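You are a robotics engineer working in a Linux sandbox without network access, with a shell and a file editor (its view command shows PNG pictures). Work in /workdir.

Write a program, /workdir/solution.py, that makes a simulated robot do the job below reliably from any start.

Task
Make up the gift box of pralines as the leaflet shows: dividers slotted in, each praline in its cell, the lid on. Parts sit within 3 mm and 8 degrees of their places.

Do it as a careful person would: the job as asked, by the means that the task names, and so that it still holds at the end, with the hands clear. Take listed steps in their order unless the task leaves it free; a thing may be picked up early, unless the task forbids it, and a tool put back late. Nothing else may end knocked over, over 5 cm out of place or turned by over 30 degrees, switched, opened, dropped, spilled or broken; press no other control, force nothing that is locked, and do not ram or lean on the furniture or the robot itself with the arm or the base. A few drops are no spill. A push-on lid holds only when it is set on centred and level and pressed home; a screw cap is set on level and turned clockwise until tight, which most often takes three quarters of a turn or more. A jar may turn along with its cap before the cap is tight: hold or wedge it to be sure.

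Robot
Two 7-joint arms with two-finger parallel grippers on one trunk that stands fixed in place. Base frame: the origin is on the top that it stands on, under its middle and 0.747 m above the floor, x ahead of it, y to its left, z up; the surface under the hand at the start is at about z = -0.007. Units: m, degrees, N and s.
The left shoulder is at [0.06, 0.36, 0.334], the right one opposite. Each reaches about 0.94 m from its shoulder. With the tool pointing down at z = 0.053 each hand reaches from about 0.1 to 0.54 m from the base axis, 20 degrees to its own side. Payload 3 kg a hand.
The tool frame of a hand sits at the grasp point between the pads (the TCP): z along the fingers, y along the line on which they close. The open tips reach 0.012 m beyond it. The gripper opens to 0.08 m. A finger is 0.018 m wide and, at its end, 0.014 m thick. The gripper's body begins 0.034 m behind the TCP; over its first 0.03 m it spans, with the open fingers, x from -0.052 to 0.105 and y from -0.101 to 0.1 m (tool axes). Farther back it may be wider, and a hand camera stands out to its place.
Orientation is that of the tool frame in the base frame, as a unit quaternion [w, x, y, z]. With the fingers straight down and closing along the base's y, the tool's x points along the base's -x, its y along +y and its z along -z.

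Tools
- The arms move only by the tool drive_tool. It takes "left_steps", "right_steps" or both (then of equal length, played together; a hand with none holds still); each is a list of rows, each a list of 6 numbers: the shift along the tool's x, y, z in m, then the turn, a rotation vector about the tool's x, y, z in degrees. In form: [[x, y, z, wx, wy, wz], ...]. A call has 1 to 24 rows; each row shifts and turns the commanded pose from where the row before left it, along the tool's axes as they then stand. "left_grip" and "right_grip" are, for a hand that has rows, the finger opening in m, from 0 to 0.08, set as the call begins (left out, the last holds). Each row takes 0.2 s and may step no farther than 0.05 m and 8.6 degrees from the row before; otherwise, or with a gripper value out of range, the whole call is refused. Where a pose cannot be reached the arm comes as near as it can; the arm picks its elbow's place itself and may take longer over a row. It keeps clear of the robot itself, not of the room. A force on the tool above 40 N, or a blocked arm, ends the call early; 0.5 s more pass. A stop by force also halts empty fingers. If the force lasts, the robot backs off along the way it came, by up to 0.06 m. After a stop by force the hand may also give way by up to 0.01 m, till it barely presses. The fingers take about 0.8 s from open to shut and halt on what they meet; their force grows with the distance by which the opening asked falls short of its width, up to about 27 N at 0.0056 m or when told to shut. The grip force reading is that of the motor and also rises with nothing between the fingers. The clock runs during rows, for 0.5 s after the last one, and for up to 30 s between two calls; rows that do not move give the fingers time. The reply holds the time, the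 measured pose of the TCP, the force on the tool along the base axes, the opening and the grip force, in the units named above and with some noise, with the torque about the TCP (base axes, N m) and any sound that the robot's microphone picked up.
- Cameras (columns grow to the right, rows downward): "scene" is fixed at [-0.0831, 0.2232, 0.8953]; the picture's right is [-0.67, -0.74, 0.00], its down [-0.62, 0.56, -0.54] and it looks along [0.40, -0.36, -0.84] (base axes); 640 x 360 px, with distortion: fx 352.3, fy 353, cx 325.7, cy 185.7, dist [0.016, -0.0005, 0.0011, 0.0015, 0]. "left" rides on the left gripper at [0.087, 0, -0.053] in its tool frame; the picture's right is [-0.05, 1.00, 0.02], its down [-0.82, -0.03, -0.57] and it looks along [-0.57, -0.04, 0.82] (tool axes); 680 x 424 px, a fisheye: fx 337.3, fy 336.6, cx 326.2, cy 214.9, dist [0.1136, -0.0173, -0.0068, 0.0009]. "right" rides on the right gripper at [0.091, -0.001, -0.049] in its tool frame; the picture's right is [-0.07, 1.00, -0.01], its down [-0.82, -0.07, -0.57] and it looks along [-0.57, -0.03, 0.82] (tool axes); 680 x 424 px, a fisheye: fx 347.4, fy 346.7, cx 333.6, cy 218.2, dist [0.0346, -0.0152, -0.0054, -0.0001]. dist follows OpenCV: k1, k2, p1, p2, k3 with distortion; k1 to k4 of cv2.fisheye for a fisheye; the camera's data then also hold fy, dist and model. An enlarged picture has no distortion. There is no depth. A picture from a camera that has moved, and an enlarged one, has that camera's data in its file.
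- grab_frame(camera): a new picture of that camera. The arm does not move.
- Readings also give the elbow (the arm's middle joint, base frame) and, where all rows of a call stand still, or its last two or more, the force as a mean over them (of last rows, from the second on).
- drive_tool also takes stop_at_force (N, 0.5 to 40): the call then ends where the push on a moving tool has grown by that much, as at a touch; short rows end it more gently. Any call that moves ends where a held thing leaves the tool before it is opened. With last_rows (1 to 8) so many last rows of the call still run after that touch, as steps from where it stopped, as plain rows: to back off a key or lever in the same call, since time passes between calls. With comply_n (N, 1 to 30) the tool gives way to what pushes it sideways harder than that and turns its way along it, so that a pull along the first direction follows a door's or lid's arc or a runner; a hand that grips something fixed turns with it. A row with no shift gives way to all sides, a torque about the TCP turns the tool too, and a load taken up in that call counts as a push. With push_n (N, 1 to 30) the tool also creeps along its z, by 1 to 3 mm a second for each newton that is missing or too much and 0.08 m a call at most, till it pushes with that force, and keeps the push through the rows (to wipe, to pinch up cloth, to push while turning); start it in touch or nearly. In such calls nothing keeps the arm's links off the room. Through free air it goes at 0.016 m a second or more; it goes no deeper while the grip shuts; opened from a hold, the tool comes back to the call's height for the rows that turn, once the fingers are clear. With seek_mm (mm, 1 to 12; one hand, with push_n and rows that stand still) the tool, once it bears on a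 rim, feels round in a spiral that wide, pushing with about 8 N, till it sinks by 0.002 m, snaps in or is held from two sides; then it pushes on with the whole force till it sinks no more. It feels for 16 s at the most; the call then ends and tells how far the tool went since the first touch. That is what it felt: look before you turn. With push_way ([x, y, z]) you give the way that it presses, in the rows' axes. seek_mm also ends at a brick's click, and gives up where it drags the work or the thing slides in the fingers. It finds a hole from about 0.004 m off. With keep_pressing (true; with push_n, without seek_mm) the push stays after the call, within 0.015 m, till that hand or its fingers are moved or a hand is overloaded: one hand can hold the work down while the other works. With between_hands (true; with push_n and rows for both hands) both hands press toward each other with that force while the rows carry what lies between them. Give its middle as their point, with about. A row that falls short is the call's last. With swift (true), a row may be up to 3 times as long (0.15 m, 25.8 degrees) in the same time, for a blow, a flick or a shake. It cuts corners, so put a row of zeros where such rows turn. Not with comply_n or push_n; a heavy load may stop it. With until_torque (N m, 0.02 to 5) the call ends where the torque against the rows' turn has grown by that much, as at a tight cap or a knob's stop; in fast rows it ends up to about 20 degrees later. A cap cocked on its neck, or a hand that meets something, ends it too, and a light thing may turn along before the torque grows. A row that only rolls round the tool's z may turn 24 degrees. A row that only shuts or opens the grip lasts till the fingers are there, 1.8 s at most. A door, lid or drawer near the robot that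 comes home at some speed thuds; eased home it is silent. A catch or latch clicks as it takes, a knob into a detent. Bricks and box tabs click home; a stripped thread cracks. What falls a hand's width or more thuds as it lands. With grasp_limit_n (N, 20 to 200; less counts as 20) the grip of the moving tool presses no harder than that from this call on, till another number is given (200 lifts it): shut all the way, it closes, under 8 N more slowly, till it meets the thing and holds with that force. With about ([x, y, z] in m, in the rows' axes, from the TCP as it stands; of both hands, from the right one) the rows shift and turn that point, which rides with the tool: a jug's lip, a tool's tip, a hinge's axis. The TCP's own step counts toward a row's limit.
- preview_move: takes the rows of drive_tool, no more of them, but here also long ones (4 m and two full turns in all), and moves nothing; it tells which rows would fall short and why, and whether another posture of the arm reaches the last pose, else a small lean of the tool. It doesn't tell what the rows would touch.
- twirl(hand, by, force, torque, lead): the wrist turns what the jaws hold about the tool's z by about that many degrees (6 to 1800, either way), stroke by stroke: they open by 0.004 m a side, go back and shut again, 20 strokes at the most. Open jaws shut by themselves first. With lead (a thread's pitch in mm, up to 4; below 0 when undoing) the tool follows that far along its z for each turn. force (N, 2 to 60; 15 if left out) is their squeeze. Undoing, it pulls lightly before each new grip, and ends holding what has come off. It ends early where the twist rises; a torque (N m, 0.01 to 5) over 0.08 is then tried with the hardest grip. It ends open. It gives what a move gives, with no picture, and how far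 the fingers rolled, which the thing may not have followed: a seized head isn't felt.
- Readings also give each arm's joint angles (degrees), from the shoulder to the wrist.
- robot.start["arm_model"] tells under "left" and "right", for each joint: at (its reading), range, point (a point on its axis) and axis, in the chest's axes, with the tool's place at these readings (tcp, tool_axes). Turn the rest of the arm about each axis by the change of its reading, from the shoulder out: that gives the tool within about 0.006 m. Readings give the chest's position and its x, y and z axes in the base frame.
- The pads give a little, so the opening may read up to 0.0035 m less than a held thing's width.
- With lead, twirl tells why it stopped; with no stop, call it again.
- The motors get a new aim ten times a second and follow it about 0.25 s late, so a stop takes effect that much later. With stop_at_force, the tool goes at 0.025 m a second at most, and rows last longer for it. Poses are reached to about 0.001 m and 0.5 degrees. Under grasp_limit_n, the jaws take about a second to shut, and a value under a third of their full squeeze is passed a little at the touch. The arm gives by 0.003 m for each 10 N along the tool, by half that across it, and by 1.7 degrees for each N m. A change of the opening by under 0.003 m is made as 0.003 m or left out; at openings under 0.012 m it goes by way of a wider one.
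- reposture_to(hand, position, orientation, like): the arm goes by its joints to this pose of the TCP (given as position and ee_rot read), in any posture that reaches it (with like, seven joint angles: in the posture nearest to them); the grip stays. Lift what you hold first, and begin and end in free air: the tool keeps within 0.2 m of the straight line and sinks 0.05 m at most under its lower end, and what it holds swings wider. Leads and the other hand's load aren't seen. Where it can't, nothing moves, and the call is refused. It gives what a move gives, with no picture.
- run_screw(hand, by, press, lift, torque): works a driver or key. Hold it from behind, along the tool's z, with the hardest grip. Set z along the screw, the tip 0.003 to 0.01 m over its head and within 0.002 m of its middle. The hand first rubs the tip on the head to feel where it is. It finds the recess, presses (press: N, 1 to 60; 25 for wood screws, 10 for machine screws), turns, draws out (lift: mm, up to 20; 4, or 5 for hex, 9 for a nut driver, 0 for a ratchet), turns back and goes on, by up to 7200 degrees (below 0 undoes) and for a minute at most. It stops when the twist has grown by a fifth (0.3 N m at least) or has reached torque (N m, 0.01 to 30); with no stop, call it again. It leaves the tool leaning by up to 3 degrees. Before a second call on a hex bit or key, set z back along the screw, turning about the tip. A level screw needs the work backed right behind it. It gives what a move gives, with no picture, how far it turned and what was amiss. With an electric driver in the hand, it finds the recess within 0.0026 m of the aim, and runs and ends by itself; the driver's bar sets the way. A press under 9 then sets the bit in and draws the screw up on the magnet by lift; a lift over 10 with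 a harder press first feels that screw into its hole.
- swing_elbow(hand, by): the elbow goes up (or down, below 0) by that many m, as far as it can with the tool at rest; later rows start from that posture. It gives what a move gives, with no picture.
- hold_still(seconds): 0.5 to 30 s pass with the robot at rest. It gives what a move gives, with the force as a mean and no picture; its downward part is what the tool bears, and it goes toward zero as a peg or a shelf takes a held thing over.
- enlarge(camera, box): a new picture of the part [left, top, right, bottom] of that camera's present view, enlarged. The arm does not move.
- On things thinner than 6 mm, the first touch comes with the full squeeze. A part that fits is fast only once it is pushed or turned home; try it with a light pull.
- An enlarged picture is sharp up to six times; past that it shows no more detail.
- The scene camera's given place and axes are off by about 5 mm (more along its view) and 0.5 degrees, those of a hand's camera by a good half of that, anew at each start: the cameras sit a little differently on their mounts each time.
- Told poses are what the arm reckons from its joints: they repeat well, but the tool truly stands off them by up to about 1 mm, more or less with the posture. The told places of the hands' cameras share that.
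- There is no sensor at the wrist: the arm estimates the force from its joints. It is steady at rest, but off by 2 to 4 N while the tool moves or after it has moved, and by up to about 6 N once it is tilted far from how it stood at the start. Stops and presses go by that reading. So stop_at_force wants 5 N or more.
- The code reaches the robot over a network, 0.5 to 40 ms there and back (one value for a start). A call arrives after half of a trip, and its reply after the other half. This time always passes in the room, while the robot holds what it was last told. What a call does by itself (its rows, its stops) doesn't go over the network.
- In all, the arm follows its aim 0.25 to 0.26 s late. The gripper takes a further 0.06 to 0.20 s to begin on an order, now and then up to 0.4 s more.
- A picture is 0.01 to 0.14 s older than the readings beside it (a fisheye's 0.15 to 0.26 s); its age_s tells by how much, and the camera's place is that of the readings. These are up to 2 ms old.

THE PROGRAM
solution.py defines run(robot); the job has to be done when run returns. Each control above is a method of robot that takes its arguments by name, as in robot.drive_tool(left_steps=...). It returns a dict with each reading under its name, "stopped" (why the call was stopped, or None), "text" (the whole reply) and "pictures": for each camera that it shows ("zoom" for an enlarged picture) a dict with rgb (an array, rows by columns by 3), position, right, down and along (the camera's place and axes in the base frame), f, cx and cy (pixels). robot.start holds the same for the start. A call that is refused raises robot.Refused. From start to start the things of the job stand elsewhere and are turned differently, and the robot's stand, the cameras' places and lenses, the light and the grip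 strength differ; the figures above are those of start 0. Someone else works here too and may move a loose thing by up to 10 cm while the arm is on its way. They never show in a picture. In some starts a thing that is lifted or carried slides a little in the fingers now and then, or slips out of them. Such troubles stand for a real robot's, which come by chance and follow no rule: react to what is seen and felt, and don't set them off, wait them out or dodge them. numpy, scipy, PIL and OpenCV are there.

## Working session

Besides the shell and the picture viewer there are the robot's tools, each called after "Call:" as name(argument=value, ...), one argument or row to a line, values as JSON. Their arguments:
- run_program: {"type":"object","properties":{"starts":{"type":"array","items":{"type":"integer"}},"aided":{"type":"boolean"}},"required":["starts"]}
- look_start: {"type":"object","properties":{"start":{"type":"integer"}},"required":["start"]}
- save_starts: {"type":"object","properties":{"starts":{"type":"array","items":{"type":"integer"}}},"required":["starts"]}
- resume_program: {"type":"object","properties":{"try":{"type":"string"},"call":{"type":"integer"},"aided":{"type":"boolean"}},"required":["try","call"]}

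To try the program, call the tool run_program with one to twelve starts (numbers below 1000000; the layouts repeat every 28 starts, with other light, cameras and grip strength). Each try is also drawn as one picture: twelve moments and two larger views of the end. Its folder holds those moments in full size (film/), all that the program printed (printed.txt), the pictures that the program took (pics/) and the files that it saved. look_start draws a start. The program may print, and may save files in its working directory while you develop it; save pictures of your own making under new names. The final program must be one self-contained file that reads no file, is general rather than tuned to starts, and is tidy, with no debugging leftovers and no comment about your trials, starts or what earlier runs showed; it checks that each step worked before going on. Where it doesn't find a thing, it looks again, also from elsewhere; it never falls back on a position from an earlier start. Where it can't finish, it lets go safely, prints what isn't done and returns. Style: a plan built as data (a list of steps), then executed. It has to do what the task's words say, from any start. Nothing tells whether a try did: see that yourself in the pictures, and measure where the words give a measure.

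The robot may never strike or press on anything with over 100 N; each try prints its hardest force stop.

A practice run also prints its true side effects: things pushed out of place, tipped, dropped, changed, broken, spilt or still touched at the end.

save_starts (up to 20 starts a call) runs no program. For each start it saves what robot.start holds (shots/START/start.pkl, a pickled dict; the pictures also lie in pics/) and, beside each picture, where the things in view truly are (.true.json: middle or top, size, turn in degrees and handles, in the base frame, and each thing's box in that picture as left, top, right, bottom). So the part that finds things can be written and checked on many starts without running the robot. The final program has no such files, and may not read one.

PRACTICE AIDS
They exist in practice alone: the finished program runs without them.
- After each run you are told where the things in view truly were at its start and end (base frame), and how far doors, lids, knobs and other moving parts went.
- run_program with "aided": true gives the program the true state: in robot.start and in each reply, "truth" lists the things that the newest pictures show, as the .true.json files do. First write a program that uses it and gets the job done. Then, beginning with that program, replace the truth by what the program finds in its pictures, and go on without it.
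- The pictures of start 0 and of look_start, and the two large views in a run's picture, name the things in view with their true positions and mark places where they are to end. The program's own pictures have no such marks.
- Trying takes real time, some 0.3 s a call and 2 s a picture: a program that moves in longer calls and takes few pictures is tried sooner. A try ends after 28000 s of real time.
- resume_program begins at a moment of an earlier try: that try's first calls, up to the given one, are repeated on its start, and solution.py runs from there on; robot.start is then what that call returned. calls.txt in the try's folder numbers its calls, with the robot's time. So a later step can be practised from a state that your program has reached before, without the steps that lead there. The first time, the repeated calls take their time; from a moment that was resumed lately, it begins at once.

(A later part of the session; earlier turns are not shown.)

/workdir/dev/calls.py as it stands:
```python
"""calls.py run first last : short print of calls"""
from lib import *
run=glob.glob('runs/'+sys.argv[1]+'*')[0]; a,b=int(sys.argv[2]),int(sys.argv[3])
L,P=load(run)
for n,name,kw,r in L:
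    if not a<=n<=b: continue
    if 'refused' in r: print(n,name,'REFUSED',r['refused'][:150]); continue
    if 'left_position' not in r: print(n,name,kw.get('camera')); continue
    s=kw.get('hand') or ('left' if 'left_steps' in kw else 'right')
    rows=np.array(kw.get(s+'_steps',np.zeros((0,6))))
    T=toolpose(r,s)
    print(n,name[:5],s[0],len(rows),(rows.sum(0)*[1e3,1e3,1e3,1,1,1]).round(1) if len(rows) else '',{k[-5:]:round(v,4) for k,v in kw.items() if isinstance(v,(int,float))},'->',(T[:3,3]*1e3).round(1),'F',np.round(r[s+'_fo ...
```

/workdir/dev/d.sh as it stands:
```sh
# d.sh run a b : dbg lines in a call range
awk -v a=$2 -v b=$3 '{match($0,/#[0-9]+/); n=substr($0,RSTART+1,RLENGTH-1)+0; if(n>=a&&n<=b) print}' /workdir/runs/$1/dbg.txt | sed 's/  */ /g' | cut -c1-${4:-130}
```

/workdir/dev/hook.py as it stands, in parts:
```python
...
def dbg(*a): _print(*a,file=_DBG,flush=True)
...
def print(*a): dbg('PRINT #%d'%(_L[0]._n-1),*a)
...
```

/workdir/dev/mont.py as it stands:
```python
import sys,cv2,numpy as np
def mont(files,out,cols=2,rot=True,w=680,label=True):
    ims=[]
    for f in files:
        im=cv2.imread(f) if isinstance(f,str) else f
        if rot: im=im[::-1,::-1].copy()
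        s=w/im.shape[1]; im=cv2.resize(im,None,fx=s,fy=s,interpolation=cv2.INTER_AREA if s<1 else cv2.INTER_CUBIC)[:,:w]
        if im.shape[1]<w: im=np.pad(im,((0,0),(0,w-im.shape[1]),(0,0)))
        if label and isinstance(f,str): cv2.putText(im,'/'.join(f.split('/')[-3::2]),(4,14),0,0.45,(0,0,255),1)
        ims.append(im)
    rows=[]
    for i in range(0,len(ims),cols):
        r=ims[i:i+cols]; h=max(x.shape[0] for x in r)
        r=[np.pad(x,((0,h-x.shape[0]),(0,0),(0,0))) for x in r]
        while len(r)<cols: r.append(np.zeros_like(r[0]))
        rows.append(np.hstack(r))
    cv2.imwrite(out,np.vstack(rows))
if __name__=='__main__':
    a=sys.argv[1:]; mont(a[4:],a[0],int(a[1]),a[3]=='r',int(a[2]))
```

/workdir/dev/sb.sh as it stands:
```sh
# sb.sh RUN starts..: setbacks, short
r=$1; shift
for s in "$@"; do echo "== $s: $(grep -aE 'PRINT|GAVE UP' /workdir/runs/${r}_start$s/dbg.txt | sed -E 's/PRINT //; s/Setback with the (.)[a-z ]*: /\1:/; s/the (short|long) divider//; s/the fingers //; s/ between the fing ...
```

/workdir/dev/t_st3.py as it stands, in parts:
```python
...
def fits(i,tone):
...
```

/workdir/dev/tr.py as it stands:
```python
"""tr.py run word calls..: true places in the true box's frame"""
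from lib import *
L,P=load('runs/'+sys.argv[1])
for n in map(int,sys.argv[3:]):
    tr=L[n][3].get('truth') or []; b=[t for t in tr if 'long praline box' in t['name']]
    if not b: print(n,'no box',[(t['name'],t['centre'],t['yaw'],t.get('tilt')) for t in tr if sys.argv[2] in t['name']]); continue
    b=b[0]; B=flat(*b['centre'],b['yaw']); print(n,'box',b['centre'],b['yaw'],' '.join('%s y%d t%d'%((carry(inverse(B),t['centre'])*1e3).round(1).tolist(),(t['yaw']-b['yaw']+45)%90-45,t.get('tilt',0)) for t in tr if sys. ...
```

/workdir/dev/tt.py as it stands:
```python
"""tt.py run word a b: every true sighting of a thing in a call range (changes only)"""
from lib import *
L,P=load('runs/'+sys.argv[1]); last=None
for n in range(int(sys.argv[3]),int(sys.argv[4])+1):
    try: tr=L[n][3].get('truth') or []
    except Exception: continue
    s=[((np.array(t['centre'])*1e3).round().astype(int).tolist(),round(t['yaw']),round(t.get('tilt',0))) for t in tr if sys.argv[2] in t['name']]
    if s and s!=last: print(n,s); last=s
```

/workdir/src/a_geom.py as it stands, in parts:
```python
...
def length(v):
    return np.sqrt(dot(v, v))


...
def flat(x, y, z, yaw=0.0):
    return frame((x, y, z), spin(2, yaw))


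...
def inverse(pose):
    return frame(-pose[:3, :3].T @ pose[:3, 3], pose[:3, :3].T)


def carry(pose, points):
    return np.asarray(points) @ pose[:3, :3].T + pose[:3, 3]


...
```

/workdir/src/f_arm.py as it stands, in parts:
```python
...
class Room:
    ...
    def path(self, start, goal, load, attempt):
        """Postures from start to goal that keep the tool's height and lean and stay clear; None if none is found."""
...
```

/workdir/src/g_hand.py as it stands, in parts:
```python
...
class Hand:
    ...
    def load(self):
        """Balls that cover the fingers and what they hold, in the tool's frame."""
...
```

Call:
run_program(
  starts=[160,165,149,168,173,178,183,186],
  aided=true,
)

```text
start 160: the program ran to its end; ended at 857 s after 669 calls; force stops 0; side effects: none; picture: runs/046_start160/film.png
truly, at the start (base frame, m): long praline box middle [0.22, -0.052, 0.002], turned 12.0 degrees; long gold divider middle [0.286, 0.236, 0.007], turned -92.0 degrees; short gold divider middle [0.22, 0.313, 0.007], turned -92.0 degrees; short gold divider middle [0.218, 0.276, 0.007], turned -92.0 degrees; short gold divider middle [0.216, 0.239, 0.007], turned -92.0 degrees; short gold divider middle [0.215, 0.202, 0.007], turned -92.0 degrees; short gold divider middle [0.213, 0.165, 0.007], turned -92.0 degrees; dark praline middle [0.414, -0.491, 0.01], turned -132.0 degrees; white praline middle [0.411, -0.386, 0.01], turned -5.0 degrees; cherry praline middle [0.429, -0.338, 0.01], turned -133.0 degrees; pistachio praline middle [0.362, -0.513, 0.01], turned 26.0 degrees; milk praline middle [0.488, -0.417, 0.01], turned 137.0 degrees; orange praline middle [0.476, -0.322, 0.01], turned -89.0 degrees; dark praline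 middle [0.37, -0.456, 0.01], turned 105.0 degrees; white praline middle [0.348, -0.397, 0.01], turned -42.0 degrees; cherry praline middle [0.441, -0.417, 0.01], turned -44.0 degrees
truly, at the end (base frame, m): long praline box middle [0.225, -0.052, 0.002], turned 12.0 degrees; long gold divider middle [0.225, -0.052, 0.004], turned 12.0 degrees; short gold divider middle [0.225, -0.052, 0.003], turned -168.0 degrees; short gold divider middle [0.263, -0.044, 0.003], turned 12.0 degrees; short gold divider middle [0.187, -0.06, 0.003], turned 12.0 degrees; short gold divider middle [0.301, -0.036, 0.003], turned 12.0 degrees; short gold divider middle [0.149, -0.068, 0.003], turned 12.0 degrees; dark praline middle [0.414, -0.491, 0.01], turned -132.0 degrees; white praline middle [0.411, -0.386, 0.01], turned -5.0 degrees; cherry praline middle [0.429, -0.338, 0.01], turned -133.0 degrees; pistachio praline middle [0.362, -0.513, 0.01], turned 26.0 degrees; milk praline middle [0.488, -0.417, 0.01], turned 137.0 degrees; orange praline middle [0.476, -0.322, 0.01], turned -89.0 degrees; dark praline middle [0.37, -0.456, 0.01], turned 105.0 degrees; white praline middle [0.348, -0.397, 0.01], turned -42.0 degrees; cherry praline middle [0.441, -0.417, 0.01], turned -44.0 degrees

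start 165: the program ran to its end; ended at 679 s after 557 calls; force stops 1, the hardest at 40 N; side effects: none; picture: runs/046_start165/film.png
truly, at the start (base frame, m): long praline box middle [0.279, -0.035, 0.002], turned 53.0 degrees; long gold divider middle [0.327, 0.267, 0.008], turned -93.0 degrees; short gold divider middle [0.258, 0.347, 0.008], turned -93.0 degrees; short gold divider middle [0.256, 0.309, 0.008], turned -93.0 degrees; short gold divider middle [0.255, 0.27, 0.008], turned -93.0 degrees; short gold divider middle [0.253, 0.232, 0.008], turned -93.0 degrees; short gold divider middle [0.251, 0.193, 0.008], turned -93.0 degrees; dark praline middle [0.376, -0.446, 0.01], turned 64.0 degrees; white praline middle [0.391, -0.277, 0.01], turned -179.0 degrees; cherry praline middle [0.318, -0.396, 0.01], turned 23.0 degrees; pistachio praline middle [0.421, -0.451, 0.01], turned -101.0 degrees; milk praline middle [0.29, -0.352, 0.01], turned -127.0 degrees; orange praline middle [0.43, -0.39, 0.01], turned 165.0 degrees; dark praline middle [0.368, -0.337, 0.01], turned -13.0 degrees; white praline middle [0.295, -0.464, 0.01], turned 166.0 degrees; cherry praline middle [0.383, -0.393, 0.01], turned -156.0 degrees
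truly, at the end (base frame, m): long praline box middle [0.278, -0.033, 0.002], turned 53.0 degrees; long gold divider middle [0.278, -0.034, 0.004], turned 53.0 degrees; short gold divider middle [0.278, -0.034, 0.004], turned -127.0 degrees; short gold divider middle [0.302, -0.001, 0.004], turned 53.0 degrees; short gold divider middle [0.253, -0.066, 0.004], turned 53.0 degrees; short gold divider middle [0.327, 0.031, 0.004], turned -127.0 degrees; short gold divider middle [0.229, -0.098, 0.004], turned 53.0 degrees; dark praline middle [0.376, -0.446, 0.01], turned 64.0 degrees; white praline middle [0.391, -0.277, 0.01], turned -179.0 degrees; cherry praline middle [0.318, -0.396, 0.01], turned 23.0 degrees; pistachio praline middle [0.421, -0.451, 0.01], turned -101.0 degrees; milk praline middle [0.29, -0.352, 0.01], turned -127.0 degrees; orange praline middle [0.43, -0.39, 0.01], turned 165.0 degrees; dark praline middle [0.368, -0.337, 0.01], turned -13.0 degrees; white praline middle [0.295, -0.464, 0.01], turned 166.0 degrees; cherry praline middle [0.383, -0.393, 0.01], turned -156.0 degrees

start 149: the program ran to its end; ended at 689 s after 561 calls; force stops 0; side effects: none; picture: runs/046_start149/film.png
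truly, at the start (base frame, m): long praline box middle [0.282, 0.018, 0.002], turned -170.0 degrees; long gold divider middle [0.328, 0.24, 0.007], turned -84.0 degrees; short gold divider middle [0.249, 0.31, 0.007], turned -84.0 degrees; short gold divider middle [0.253, 0.272, 0.007], turned -84.0 degrees; short gold divider middle [0.256, 0.233, 0.007], turned -84.0 degrees; short gold divider middle [0.26, 0.195, 0.007], turned -84.0 degrees; short gold divider middle [0.264, 0.157, 0.007], turned -84.0 degrees; dark praline middle [0.234, -0.144, 0.01], turned 165.0 degrees; white praline middle [0.344, -0.272, 0.01], turned 165.0 degrees; cherry praline middle [0.245, -0.328, 0.01], turned -41.0 degrees; pistachio praline middle [0.343, -0.324, 0.01], turned -162.0 degrees; milk praline middle [0.288, -0.32, 0.01], turned 61.0 degrees; orange praline middle [0.242, -0.277, 0.01], turned 104.0 degrees; dark praline middle [0.335, -0.147, 0.01], turned 96.0 degrees; white praline middle [0.283, -0.256, 0.01], turned 32.0 degrees; cherry praline middle [0.321, -0.231, 0.01], turned 16.0 degrees
truly, at the end (base frame, m): long praline box middle [0.282, 0.021, 0.002], turned -171.0 degrees; long gold divider middle [0.281, 0.021, 0.004], turned -171.0 degrees; short gold divider middle [0.281, 0.022, 0.003], turned -170.0 degrees; short gold divider middle [0.321, 0.028, 0.003], turned -171.0 degrees; short gold divider middle [0.242, 0.015, 0.003], turned 9.0 degrees; short gold divider middle [0.362, 0.034, 0.003], turned 9.0 degrees; short gold divider middle [0.202, 0.008, 0.003], turned -171.0 degrees; dark praline middle [0.234, -0.144, 0.01], turned 165.0 degrees; white praline middle [0.344, -0.272, 0.01], turned 165.0 degrees; cherry praline middle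 [0.245, -0.328, 0.01], turned -41.0 degrees; pistachio praline middle [0.343, -0.324, 0.01], turned -162.0 degrees; milk praline middle [0.288, -0.32, 0.01], turned 61.0 degrees; orange praline middle [0.242, -0.277, 0.01], turned 104.0 degrees; dark praline middle [0.335, -0.147, 0.01], turned 96.0 degrees; white praline middle [0.283, -0.256, 0.01], turned 32.0 degrees; cherry praline middle [0.321, -0.231, 0.01], turned 16.0 degrees

start 168: the program ran to its end; ended at 1098 s after 867 calls; force stops 0; side effects: none; picture: runs/046_start168/film.png
truly, at the start (base frame, m): long praline box middle [0.217, -0.178, 0.001], turned -150.0 degrees; long gold divider middle [0.267, 0.132, 0.007], turned -82.0 degrees; short gold divider middle [0.183, 0.201, 0.007], turned -82.0 degrees; short gold divider middle [0.188, 0.161, 0.007], turned -82.0 degrees; short gold divider middle [0.194, 0.122, 0.007], turned -82.0 degrees; short gold divider middle [0.199, 0.083, 0.007], turned -82.0 degrees; short gold divider middle [0.205, 0.044, 0.007], turned -82.0 degrees; dark praline middle [0.41, -0.453, 0.01], turned -1.0 degrees; white praline middle [0.374, -0.546, 0.01], turned 64.0 degrees; cherry praline middle [0.411, -0.496, 0.01], turned 139.0 degrees; pistachio praline middle [0.469, -0.386, 0.01], turned -80.0 degrees; milk praline middle [0.348, -0.377, 0.01], turned -45.0 degrees; orange praline middle [0.396, -0.41, 0.01], turned 72.0 degrees; dark praline middle [0.492, -0.492, 0.01], turned -128.0 degrees; white praline middle [0.457, -0.45, 0.01], turned 145.0 degrees; cherry praline middle [0.359, -0.493, 0.01], turned 165.0 degrees
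truly, at the end (base frame, m): long praline box middle [0.254, -0.162, 0.001], turned -150.0 degrees; long gold divider middle [0.254, -0.162, 0.003], turned 30.0 degrees; short gold divider middle [0.254, -0.162, 0.003], turned -149.0 degrees; short gold divider middle [0.29, -0.142, 0.003], turned 30.0 degrees; short gold divider middle [0.218, -0.183, 0.003], turned -150.0 degrees; short gold divider middle [0.182, -0.204, 0.003], turned 30.0 degrees; short gold divider middle [0.326, -0.121, 0.003], turned -150.0 degrees; dark praline middle [0.41, -0.453, 0.01], turned -1.0 degrees; white praline middle [0.374, -0.546, 0.01], turned 64.0 degrees; cherry praline middle [0.411, -0.496, 0.01], turned 139.0 degrees; pistachio praline middle [0.469, -0.386, 0.01], turned -80.0 degrees; milk praline middle [0.348, -0.377, 0.01], turned -45.0 degrees; orange praline middle [0.396, -0.41, 0.01], turned 72.0 degrees; dark praline middle [0.492, -0.492, 0.01], turned -128.0 degrees; white praline middle [0.457, -0.45, 0.01], turned 145.0 degrees; cherry praline middle [0.359, -0.493, 0.01], turned 165.0 degrees

start 173: the program ran to its end; ended at 901 s after 723 calls; force stops 1, the hardest at 40 N; side effects: none; picture: runs/046_start173/film.png
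truly, at the start (base frame, m): long praline box middle [0.308, -0.118, 0.003], turned -137.0 degrees; long gold divider middle [0.233, 0.187, 0.009], turned -57.0 degrees; short gold divider middle [0.126, 0.213, 0.008], turned -57.0 degrees; short gold divider middle [0.148, 0.179, 0.008], turned -57.0 degrees; short gold divider middle [0.17, 0.146, 0.008], turned -57.0 degrees; short gold divider middle [0.192, 0.113, 0.008], turned -57.0 degrees; short gold divider middle [0.214, 0.079, 0.008], turned -57.0 degrees; dark praline middle [0.33, -0.42, 0.011], turned 135.0 degrees; white praline middle [0.418, -0.506, 0.011], turned 94.0 degrees; cherry praline middle [0.427, -0.37, 0.011], turned 163.0 degrees; pistachio praline middle [0.394, -0.296, 0.011], turned -20.0 degrees; milk praline middle [0.363, -0.5, 0.011], turned -117.0 degrees; orange praline middle [0.482, -0.361, 0.011], turned 34.0 degrees; dark praline middle [0.46, -0.307, 0.011], turned -51.0 degrees; white praline middle [0.469, -0.469, 0.011], turned -34.0 degrees; cherry praline middle [0.402, -0.413, 0.011], turned 53.0 degrees
truly, at the end (base frame, m): long praline box middle [0.311, -0.118, 0.003], turned -137.0 degrees; long gold divider middle [0.311, -0.118, 0.005], turned -137.0 degrees; short gold divider middle [0.311, -0.118, 0.005], turned 43.0 degrees; short gold divider middle [0.342, -0.09, 0.004], turned -137.0 degrees; short gold divider middle [0.281, -0.147, 0.004], turned -137.0 degrees; short gold divider middle [0.372, -0.06, 0.004], turned -137.0 degrees; short gold divider middle [0.25, -0.176, 0.004], turned -137.0 degrees; dark praline middle [0.33, -0.42, 0.011], turned 135.0 degrees; white praline middle [0.418, -0.506, 0.011], turned 94.0 degrees; cherry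 praline middle [0.427, -0.37, 0.011], turned 163.0 degrees; pistachio praline middle [0.394, -0.296, 0.011], turned -20.0 degrees; milk praline middle [0.363, -0.5, 0.011], turned -117.0 degrees; orange praline middle [0.482, -0.361, 0.011], turned 34.0 degrees; dark praline middle [0.46, -0.307, 0.011], turned -51.0 degrees; white praline middle [0.469, -0.469, 0.011], turned -34.0 degrees; cherry praline middle [0.402, -0.413, 0.011], turned 53.0 degrees

start 178: the program ran to its end; ended at 989 s after 756 calls; force stops 0; side effects: none; picture: runs/046_start178/film.png
truly, at the start (base frame, m): long praline box middle [0.268, 0.12, -0.001], turned -74.0 degrees; long gold divider middle [0.311, 0.505, 0.005], turned -67.0 degrees; short gold divider middle [0.218, 0.547, 0.005], turned -67.0 degrees; short gold divider middle [0.233, 0.512, 0.005], turned -67.0 degrees; short gold divider middle [0.247, 0.478, 0.005], turned -67.0 degrees; short gold divider middle [0.261, 0.444, 0.005], turned -67.0 degrees; short gold divider middle [0.275, 0.409, 0.005], turned -67.0 degrees; dark praline middle [0.286, -0.161, 0.008], turned -15.0 degrees; white praline middle [0.308, -0.102, 0.008], turned -54.0 degrees; cherry praline middle [0.213, -0.189, 0.008], turned -82.0 degrees; pistachio praline middle [0.245, -0.271, 0.008], turned -128.0 degrees; milk praline middle [0.249, -0.141, 0.008], turned -166.0 degrees; orange praline middle [0.166, -0.147, 0.008], turned -70.0 degrees; dark praline middle [0.172, -0.065, 0.008], turned -155.0 degrees; white praline middle [0.24, -0.088, 0.008], turned -120.0 degrees; pistachio praline middle [0.206, -0.241, 0.008], turned 121.0 degrees
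truly, at the end (base frame, m): long praline box middle [0.269, 0.122, -0.001], turned -74.0 degrees; long gold divider middle [0.269, 0.122, 0.001], turned 106.0 degrees; short gold divider middle [0.269, 0.122, 0.001], turned -74.0 degrees; short gold divider middle [0.291, 0.047, 0.001], turned 106.0 degrees; short gold divider middle [0.258, 0.159, 0.001], turned 106.0 degrees; short gold divider middle [0.28, 0.085, 0.001], turned 106.0 degrees; short gold divider middle [0.247, 0.197, 0.001], turned -74.0 degrees; dark praline middle [0.286, -0.161, 0.008], turned -15.0 degrees; white praline middle [0.308, -0.102, 0.008], turned -54.0 degrees; cherry praline middle [0.213, -0.189, 0.008], turned -82.0 degrees; pistachio praline middle [0.245, -0.271, 0.008], turned -128.0 degrees; milk praline middle [0.249, -0.141, 0.008], turned -166.0 degrees; orange praline middle [0.166, -0.147, 0.008], turned -70.0 degrees; dark praline middle [0.172, -0.065, 0.008], turned -155.0 degrees; white praline middle [0.24, -0.088, 0.008], turned -120.0 degrees; cherry praline middle [0.149, -0.251, 0.008], turned 171.0 degrees

start 183: the program ran to its end; ended at 1090 s after 881 calls; force stops 1, the hardest at 40 N; side effects: none; picture: runs/046_start183/film.png
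truly, at the start (base frame, m): long praline box middle [0.272, 0.216, -0.001], turned 161.0 degrees; long gold divider middle [0.293, 0.467, 0.005], turned -108.0 degrees; short gold divider middle [0.249, 0.562, 0.005], turned -108.0 degrees; short gold divider middle [0.237, 0.526, 0.005], turned -108.0 degrees; short gold divider middle [0.225, 0.489, 0.005], turned -108.0 degrees; short gold divider middle [0.213, 0.453, 0.005], turned -108.0 degrees; short gold divider middle [0.201, 0.417, 0.005], turned -108.0 degrees; dark praline middle [0.278, -0.087, 0.008], turned 27.0 degrees; white praline middle [0.141, -0.114, 0.008], turned -44.0 degrees; cherry praline middle [0.256, -0.158, 0.008], turned -123.0 degrees; pistachio praline middle [0.175, -0.035, 0.008], turned 108.0 degrees; milk praline middle [0.214, -0.042, 0.008], turned -6.0 degrees; orange praline middle [0.151, -0.22, 0.008], turned -119.0 degrees; dark praline middle [0.202, -0.162, 0.008], turned 73.0 degrees; white praline middle [0.221, -0.204, 0.008], turned -136.0 degrees; cherry praline middle [0.283, -0.026, 0.008], turned -65.0 degrees
truly, at the end (base frame, m): long praline box middle [0.31, 0.215, -0.001], turned 159.0 degrees; long gold divider middle [0.31, 0.215, 0.001], turned 159.0 degrees; short gold divider middle [0.236, 0.244, 0.001], turned 159.0 degrees; short gold divider middle [0.386, 0.186, 0.001], turned 159.0 degrees; short gold divider middle [0.273, 0.229, 0.001], turned 159.0 degrees; short gold divider middle [0.348, 0.2, 0.001], turned 159.0 degrees; short gold divider middle [0.31, 0.215, 0.001], turned -21.0 degrees; dark praline middle [0.278, -0.087, 0.008], turned 27.0 degrees; white praline middle [0.141, -0.114, 0.008], turned -44.0 degrees; cherry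 praline middle [0.256, -0.158, 0.008], turned -123.0 degrees; pistachio praline middle [0.175, -0.035, 0.008], turned 108.0 degrees; milk praline middle [0.214, -0.042, 0.008], turned -6.0 degrees; orange praline middle [0.151, -0.22, 0.008], turned -119.0 degrees; dark praline middle [0.202, -0.162, 0.008], turned 73.0 degrees; white praline middle [0.221, -0.204, 0.008], turned -136.0 degrees; cherry praline middle [0.283, -0.026, 0.008], turned -65.0 degrees

start 186: the program ran to its end; ended at 1061 s after 810 calls; force stops 0; side effects: none; picture: runs/046_start186/film.png
truly, at the start (base frame, m): long praline box middle [0.181, -0.101, 0.001], turned -2.0 degrees; short gold divider middle [0.154, 0.248, 0.007], turned -88.0 degrees; short gold divider middle [0.155, 0.209, 0.007], turned -88.0 degrees; short gold divider middle [0.157, 0.17, 0.007], turned -88.0 degrees; short gold divider middle [0.158, 0.131, 0.007], turned -88.0 degrees; short gold divider middle [0.16, 0.092, 0.007], turned -88.0 degrees; dark praline middle [0.403, -0.231, 0.009], turned 1.0 degrees; white praline middle [0.331, -0.294, 0.009], turned -51.0 degrees; cherry praline middle [0.444, -0.403, 0.009], turned 36.0 degrees; pistachio praline middle [0.35, -0.231, 0.009], turned -126.0 degrees; milk praline middle [0.465, -0.364, 0.009], turned 1.0 degrees; orange praline middle [0.372, -0.311, 0.009], turned -172.0 degrees; dark praline middle [0.451, -0.317, 0.009], turned 6.0 degrees; white praline middle [0.333, -0.348, 0.009], turned 3.0 degrees; cherry praline middle [0.414, -0.351, 0.009], turned 138.0 degrees; pistachio praline middle [0.316, -0.437, 0.009], turned 3.0 degrees
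truly, at the end (base frame, m): long praline box middle [0.181, -0.1, 0.001], turned -3.0 degrees; long gold divider middle [0.181, -0.1, 0.003], turned 177.0 degrees; short gold divider middle [0.18, -0.101, 0.003], turned -3.0 degrees; short gold divider middle [0.222, -0.102, 0.003], turned -3.0 degrees; short gold divider middle [0.14, -0.098, 0.003], turned -3.0 degrees; short gold divider middle [0.099, -0.096, 0.003], turned -3.0 degrees; short gold divider middle [0.263, -0.105, 0.003], turned 177.0 degrees; dark praline middle [0.403, -0.231, 0.009], turned 1.0 degrees; white praline middle [0.331, -0.294, 0.009], turned -51.0 degrees; cherry praline middle [0.444, -0.403, 0.009], turned 36.0 degrees; pistachio praline middle [0.35, -0.231, 0.009], turned -126.0 degrees; milk praline middle [0.465, -0.364, 0.009], turned 1.0 degrees; orange praline middle [0.372, -0.311, 0.009], turned -172.0 degrees; dark praline middle [0.451, -0.317, 0.009], turned 6.0 degrees; white praline middle [0.333, -0.348, 0.009], turned 3.0 degrees; cherry praline middle [0.414, -0.351, 0.009], turned 138.0 degrees
```

```bash
cd /workdir; cp -r src src_bak_046; sh dev/sb.sh 046 160 165 149 168 173 178 183 186 | sed -E 's/#[0-9]+ .:forced\. /+ /g' | head -c 2500; cat dev/probe_slip.py | head -c 1500
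```

```text
== 160: + + + + + + 
== 165: + + + + + + 
== 149: + + + + + + 
== 168: + + #184 s: is not where it was. #213 s: is not where it was. + + + + #721 s: was not found again. #776 s: was not found again. 
== 173: + + + + + #520 s:met something over . + 
== 178: + + + + + + 
== 183: + + #163 s: lies too near others in the rack, and is + #255 s:stopped (left hand): the held thing left  #371 s: did not go down. #391 s: did not go down. #454 s: did not go down. #472 s: did not go down. + + #763 s:no short divider is at hand. + 
== 186: + + + + #388 s: lies too near others in the rack, and is + #582 s:no short divider is at hand. + 
def _run(robot):
    job=resumed(robot,6); dice=np.random.default_rng(int(job.scale*1e4)+SEED); place=job.place; once=set()
    def slipping(item):
        if item not in once:
            once.add(item); slip(job,item,dice,dice.choice([dice.uniform(0,1),1.1],p=[.6,.4])); raise Setback('forced')
        place(item)
    job.place=slipping
    for action,item in make_plan()[6:-1]:
        try: getattr(job,action)(item) if action=='put' or item in job.done else 0
        except Setback as e:
            dbg('!! #%d GAVE UP'%robot._n,e); job.draw_back(); job.empty_hands(); job.stray=None
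SEED=0
```

```bash
cd /workdir; sh dev/d.sh 046_start183 163 560 100 | grep -aE 'measured|PRINT|hand_over|set_down' | head -c 1900; python - <<'E' | head -c 1500
import sys; sys.path.insert(0,'dev')
from lib import *
L,P=load('runs/046_start183')
for n in range(340,560):
    e=L[n]
    if e[1]=='drive_tool' and e[2].get('stop_at_force')==13 and L[n+1][2].get('stop_at_force')!=13:
        tr=e[3]['truth']; b=[t for t in tr if 'long praline box' in t['name']][0]; B=flat(*b['centre'],b['yaw'])
        print(n,[((carry(inverse(B),t['centre'])*1e3).round(1).tolist(),t['yaw']-b['yaw'],t.get('tilt')) for t in tr if 'gold' in t['name'] and abs(carry(inverse(B),t['centre'])[1])<.03])
E
```

```text
 #163 measured p [236.2 543.6 -0.1] yaw -18.53 tilt [18.07 53.94] s 1.0039 score 0.74 share 0.95
PRINT #163 Setback with the short divider: the short divider lies too near others in the rack, and i
PRINT #217 Setback with the short divider: forced.
 #241 measured p [237.1 543.8 3. ] yaw -18.42 tilt [-17.59 -52.69] s 1.0039 score 0.75 share 0.95
#252 hand_over cpu 56
!! #255 hand_over: stopped (left hand): the held thing left the tool; the commanded pose is now the 
PRINT #255 Setback with the short divider: stopped (left hand): the held thing left the tool; the co
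 #288 measured p [109.5 49. -7.5] yaw 103.92 tilt [55.6 13.78] s 1.0039 score 0.83 share 1.00
#301 hand_over cpu 70
#318 set_down cpu 76
 #339 measured p [281.1 99.8 1. ] yaw 160.82 tilt [2.4 5.68] s 1.0039 score 0.74 share 1.00
PRINT #371 Setback with the short divider: the short divider did not go down into its place.
PRINT #391 Setback with the short divider: the short divider did not go down into its place.
#394 set_down cpu 83
 #424 measured p [295.4 102. -1.7] yaw 160.33 tilt [0.41 1.98] s 1.0039 score 0.80 share 1.00
PRINT #454 Setback with the short divider: the short divider did not go down into its place.
PRINT #472 Setback with the short divider: the short divider did not go down into its place.
#475 set_down cpu 92
 #503 measured p [303.4 98.3 -1.7] yaw -20.45 tilt [-0.64 -1.93] s 1.0039 score 0.85 share 1.00
PRINT #554 Setback with the short divider: forced.
360 [([-0.0, 0.0, 2.0], 0.0, 0), ([83.3, -8.3, 17.0], -1.0, 8), ([-80.6, 0.8, 2.0], 0.0, 0)]
365 [([0.3, -0.9, 2.0], -1.0, 1), ([83.6, -9.3, 17.0], 0.0, 9), ([-80.3, -0.2, 2.0], 0.0, 0)]
371 [([-0.9, -0.3, 2.0], 0.0, 0), ([79.9, -6.0, 10.0], 0.0, 9), ([-80.7, -0.6, 2.0], 0.0, 0)]
380 [([-0.6, -1.3, 2.0], 0.0, 1), ([82.8, -8.2, 17.0], 0.0, 11), ([-80.7, -0.6, 2.0], 0.0, 0)]
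386 [([0.0, 0.0, 2.0], 0.0, 0), ([80.6, -7.9, 10.0], 0.0, 11), ([-80.1, 0.7, 2.0], 0.0, 0)]
391 [([0.0, 0.0, 2.0], 0.0, 0), ([82.8, -8.2, 18.0], -1.0, 12), ([-80.1, 0.7, 2.0], 0.0, 0)]
444 [([0.0, 0.0, 2.0], 0.0, 1), ([84.4, -9.7, 17.0], 0.0, 9), ([-80.1, 0.7, 2.0], 0.0, 0)]
449 [([0.0, 0.0, 2.0], -1.0, 1), ([83.5, -10.1, 17.0], 0.0, 9), ([-80.1, 0.7, 2.0], 0.0, 0)]
454 [([0.0, 0.0, 2.0], -1.0, 0), ([82.5, -10.4, 17.0], -1.0, 8), ([-80.1, 0.7, 2.0], 0.0, 0)]
462 [([0.3, -0.9, 2.0], 0.0, 0), ([83.5, -10.1, 17.0], -1.0, 7), ([-80.1, 0.7, 2.0], 0.0, 0)]
467 [([0.0, 0.0, 2.0], 0.0, 1), ([83.1, -9.1, 17.0], -1.0, 7), ([-80.4, 1.6, 2.0], 0.0, 0)]
472 [([-0.0, 0.0, 2.0], 0.0, 1), ([83.6, -8.6, 17.0], 0.0, 9), ([-80.1, -0.7, 2.0], 0.0, 0)]
523 [([-0.0, 0.0, 2.0], 0.0, 0), ([81.0, 1.1, 2.0], 0.0, 0), ([-80.4, 0.2, 2.0], 0.0, 0)]
```

```bash
cd /workdir; sh dev/d.sh 046_start183 339 372 100 | grep -aE 'measured|see_part|see_held|lean' | head -c 2200;  python dev/tt.py 046_start183 'short gold' 335 356 | python -c "
import sys
for l in sys.stdin:
    n,r=l.split(' ',1); print(n,[t for t in eval(r) if t[0][1]<170])" | head -c 700; python dev/calls.py 046_start183 343 352 | cut -c1-120
```

```text
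 #339 measured p [281.1 99.8 1. ] yaw 160.82 tilt [2.4 5.68] s 1.0039 score 0.74 share 1.00
 #346 see_part p [283.9 98.6 -6.6] yaw 161.24 tilt [2.42 5.71] s 1.0039 score 0.77 share 1.00
 #348 see_part p [284.4 98.5 -6.8] yaw 161.33 tilt [2.43 5.72] s 1.0039 score 0.70 share 1.00
 #352 see_held [ 0. 0. 0.2 177.8 0. -28.2] score 0.81 share 0.25
 #352 see_held [ 0.2 0. 0.4 178.2 0. -25.1] score 0.69 share 0.30
 #357 see_held [ -0.1 0. -0.1 177.8 0. -28.3] score 0.63 share 0.25
 #357 see_held [ -0.1 0. -0.2 177.7 0. -28.7] score 0.65 share 0.24
 #359 see_held [ -0.1 0. -0.1 177.8 0. -28.3] score 0.60 share 0.25
 #359 see_held [ -0.1 -0. -0.2 177.8 0. -28. ] score 0.57 share 0.25
 #362 see_held [ -0. -0.2 0. -177.8 0. 28.3] score 0.62 share 0.25
 #362 see_held [ -0.3 -0.2 -0.8 -177.7 0. 28.6] score 0.72 share 0.24
 #364 see_held [ -0.1 -0.1 -0.2 -177.7 0. 28.5] score 0.50 share 0.25
 #364 see_held [ 0. -0.2 0.2 177.7 -0. -28.6] score 0.53 share 0.25
 #367 see_held [ 0.3 -0.2 -0.1 -177.7 0. 28.5] score 0.61 share 0.25
 #367 see_held [ 0.2 -0.2 0.2 -177.7 0. 28.9] score 0.60 share 0.25
 #369 see_held [ 0.4 -0.2 -0. -177.7 0. 28.5] score 0.59 share 0.25
 #369 see_held [ 0.4 -0.2 0.1 -177.6 0. 29.2] score 0.60 share 0.25
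335 [([282, 101, -3], -109, 0)]
350 [([281, 100, -2], -109, 7)]
351 [([281, 100, 42], -109, 7)]
353 []
354 []
355 []
356 []
343 repos r 0  {} -> [339.9 129.2  77.2] F [-0.  0. -0.] o 0.0198  
344 repos r 0  {} -> [296.4  96.5  58.3] F [-0. -1. -0.] o 0.0198  
345 drive r 2 [ 3.7  0.5 -0.5  0.  -0.   0. ] {} -> [300.9  94.7  57.4] F [-1. -0. -0.] o 0.0198  
346 grab_frame right
347 drive r 3 [11.1 -3.4 23.5 -0.2 -0.  -0.4] {} -> [303.4  93.7  31.1] F [0. 0. 0.] o 0.0198  
348 grab_frame right
349 drive r 6 [ 6.8 -2.2 18.9 -0.  -0.  -0.1] {'force': 7} -> [304.   93.6  11.5] F [-0. -1.  0.] o 0.0198  
350 drive r 1 [0. 0. 0. 0. 0. 0.] {'_grip': 0.0} -> [304.   93.6  11.6] F [ 0. -1.  1.] o 0.0026  
351 drive r 6 [-14.2   4.9 -42.4   0.    0.    0. ] {} -> [303.8  93.1  55.7] F [-0. -0. -2.] o 0.0026  
352 grab_frame right
```

```bash
cd /workdir; python dev/tr.py 046_start183 'short gold' 357 359 360 362 364 365 520 521| sed -E 's/\[-?[0-9.]+, -?[0-9]{3}\.[0-9], [0-9.]+\] y-?[0-9]+ t[0-9]+//g' | head -c 1200; sh dev/d.sh 046_start183 355 365 100 | grep -a see_box;  python dev/calls.py 046_start183 356 366 | cut -c1-150
```

```text
357 box [0.308, 0.205, -0.001] 161.0 [80.4, -3.0, 45.0] y-1 t0 [-80.6, 0.8, 2.0] y0 t0   
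359 box [0.308, 0.205, -0.001] 161.0 [80.1, -5.2, 24.0] y-1 t7 [-80.6, 0.8, 2.0] y0 t0   
360 box [0.308, 0.205, -0.001] 161.0 [83.3, -8.3, 17.0] y-1 t8 [-80.6, 0.8, 2.0] y0 t0   
362 box [0.308, 0.205, -0.001] 161.0 [82.0, -7.7, 41.0] y0 t1 [-80.6, 0.8, 2.0] y0 t0   
364 box [0.308, 0.205, -0.001] 161.0 [81.7, -6.8, 20.0] y0 t7 [-80.6, 0.8, 2.0] y0 t0   
365 box [0.308, 0.205, -0.001] 161.0 [83.6, -9.3, 17.0] y0 t9 [-80.3, -0.2, 2.0] y0 t0   
520 box [0.309, 0.212, -0.001] 159.0 [80.3, 3.0, 25.0] y0 t6 [-80.1, -0.7, 2.0] y0 t0   
521 box [0.309, 0.212, -0.001] 159.0 [80.3, 3.0, 25.0] y0 t6 [-80.1, -0.7, 2.0] y0 t0   
 #357 see_box p [307.9 204.8 -9.3] yaw 160.96 tilt [-0.07 0.03] s 1.0039 score 0.72 share 0.68
 #359 see_box p [306.9 209.8 -12.1] yaw 161.04 tilt [ 0.03 -0.09] s 1.0039 score 0.63 share 0.52
 #362 see_box p [307.6 207.6 -12.5] yaw 161.38 tilt [0.58 0.75] s 1.0039 score 0.64 share 0.65
 #364 see_box p [306.8 210.1 -11.9] yaw 161.17 tilt [ 0.04 -0.15] s 1.0039 score 0.63 share 0.51
356 drive r 2 [ 0.   4.2  0.1  0.  -0.  -0. ] {} -> [225.4 211.9  58.3] F [-0. -0. -1.] o 0.0026  
357 grab_frame right
358 drive r 4 [ 8.2  0.  23.4 -0.  -7.  -0.3] {} -> [225.3 212.4  33.9] F [-1.  1. -0.] o 0.0026  
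359 grab_frame right
360 drive r 24 [ 4.   2.4 14.2 -0.2  5.2 -0. ] {'force': 13} -> [223.6 216.1  26.7] F [-1.  2. -0.] o 0.0026 stopped in row 15 (right hand): the force
361 drive r 4 [-12.1  -0.4 -25.1  -0.4   7.9  -0.6] {} -> [224.9 216.8  54.5] F [-1. -0. -1.] o 0.0026  
362 grab_frame right
363 drive r 4 [10.  -1.5 22.  -0.4 -6.3 -0.2] {} -> [224.9 214.8  30.4] F [-1.  0. -1.] o 0.0026  
364 grab_frame right
365 drive r 23 [ 5.1  1.7 10.2  0.3  4.3  0.1] {'force': 13} -> [224.3 217.7  26.8] F [1. 0. 0.] o 0.0026 stopped in row 9 (right hand): the force on 
366 drive r 4 [-10.4  -0.2 -25.7   0.6   7.5   0.9] {} -> [224.3 217.   54.6] F [-1.  1. -1.] o 0.0026  
```

```bash
cd /workdir; python dev/ov.py 046_start183 2 600 0 0 680 424 357 359 | head -c 300
```

```text
(no output)
```

View /workdir/v/a.png

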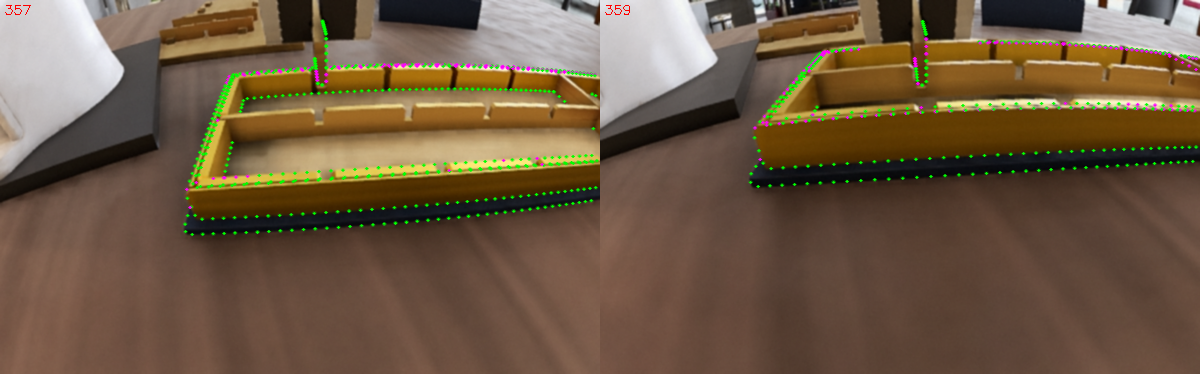

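```bash
cd /workdir; cat > dev/t_sb.py <<'E'
from lib import *
def fits_of(d):
    F=[]
    with open(d+'/fits.pkl','rb') as f:
        while True:
            try: F.append(pickle.load(f))
            except EOFError: return F
if __name__=='__main__':
  R=[]
  for d in sorted(glob.glob('/workdir/runs/04[236]_*')):
    L,P=load(d); T=[l for l in open(d+'/dbg.txt',errors='ignore') if l.startswith('scale')][0].split(); table=float(T[3]); prev=None
    for n,who,pose,scale,slack,f,cam,tool,op,_ in fits_of(d):
        if who!='see_box': continue
        b=[t for t in L[n][3].get('truth') or [] if 'long praline box' in t['name']]
        if not b or f[2]<.45: continue
        e=carry(inverse(flat(*b[0]['centre'],b[0]['yaw'])),f[0][:3,3])*1e3; z=(f[0][2,3]-b[0]['foot_top_z'][0])*1e3
        R.append((int(d.split('start')[1]),n,(cam[2,3]-table)*1e3,op*1e3,prev==n-2,length(e[:2]),z,(table-b[0]['foot_top_z'][0])*1e3,f[2])); prev=n
  R=np.array(R); np.save('/tmp/sb.npy',R)
  for lo,hi in ((0,60),(60,75),(75,90),(90,110),(110,140),(140,400)):
    for second in (0,1):
        r=R[(R[:,2]>lo)&(R[:,2]<=hi)&(R[:,4]==second)]
        if len(r): print(lo,hi,second,len(r),'xy',np.percentile(r[:,5],[50,90,99,100]).round(1),'z',np.percentile(r[:,6],[1,10,50,90,99]).round(1))
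  print('table err',np.percentile(R[:,7],[0,10,50,90,100]).round(1))
E
python dev/t_sb.py | head -c 2500
```

```text
0 60 1 26 xy [3.6 5.7 5.8 5.8] z [-3.2 -3.1 -1.5 -0.4 -0. ]
60 75 1 35 xy [0.7 1.2 2.2 2.3] z [-1.2 -0.8 -0.3  0.3  0.7]
75 90 0 35 xy [1.  2.9 3.1 3.1] z [-3.6 -3.4 -0.8  0.2  0.5]
75 90 1 125 xy [0.8 1.4 2.4 2.5] z [-1.3 -0.6  0.1  0.8  1.2]
90 110 0 61 xy [0.8 1.5 1.9 2. ] z [-1.5 -1.  -0.3  0.4  1.3]
90 110 1 160 xy [0.8 1.7 2.4 2.6] z [-1.  -0.5  0.1  0.8  1.4]
110 140 0 458 xy [0.9 1.6 2.3 3. ] z [-1.3 -0.6  0.1  0.8  1.4]
110 140 1 334 xy [0.9 1.7 2.6 3.2] z [-1.3 -0.6  0.2  1.   1.6]
140 400 0 481 xy [0.9 1.6 2.3 3. ] z [-1.2 -0.4  0.4  1.3  2.2]
140 400 1 62 xy [0.8 1.8 2.3 2.6] z [-1.1 -0.6  0.4  1.6  2.6]
table err [-0.2  0.1  0.5  1.4  2.1]
```

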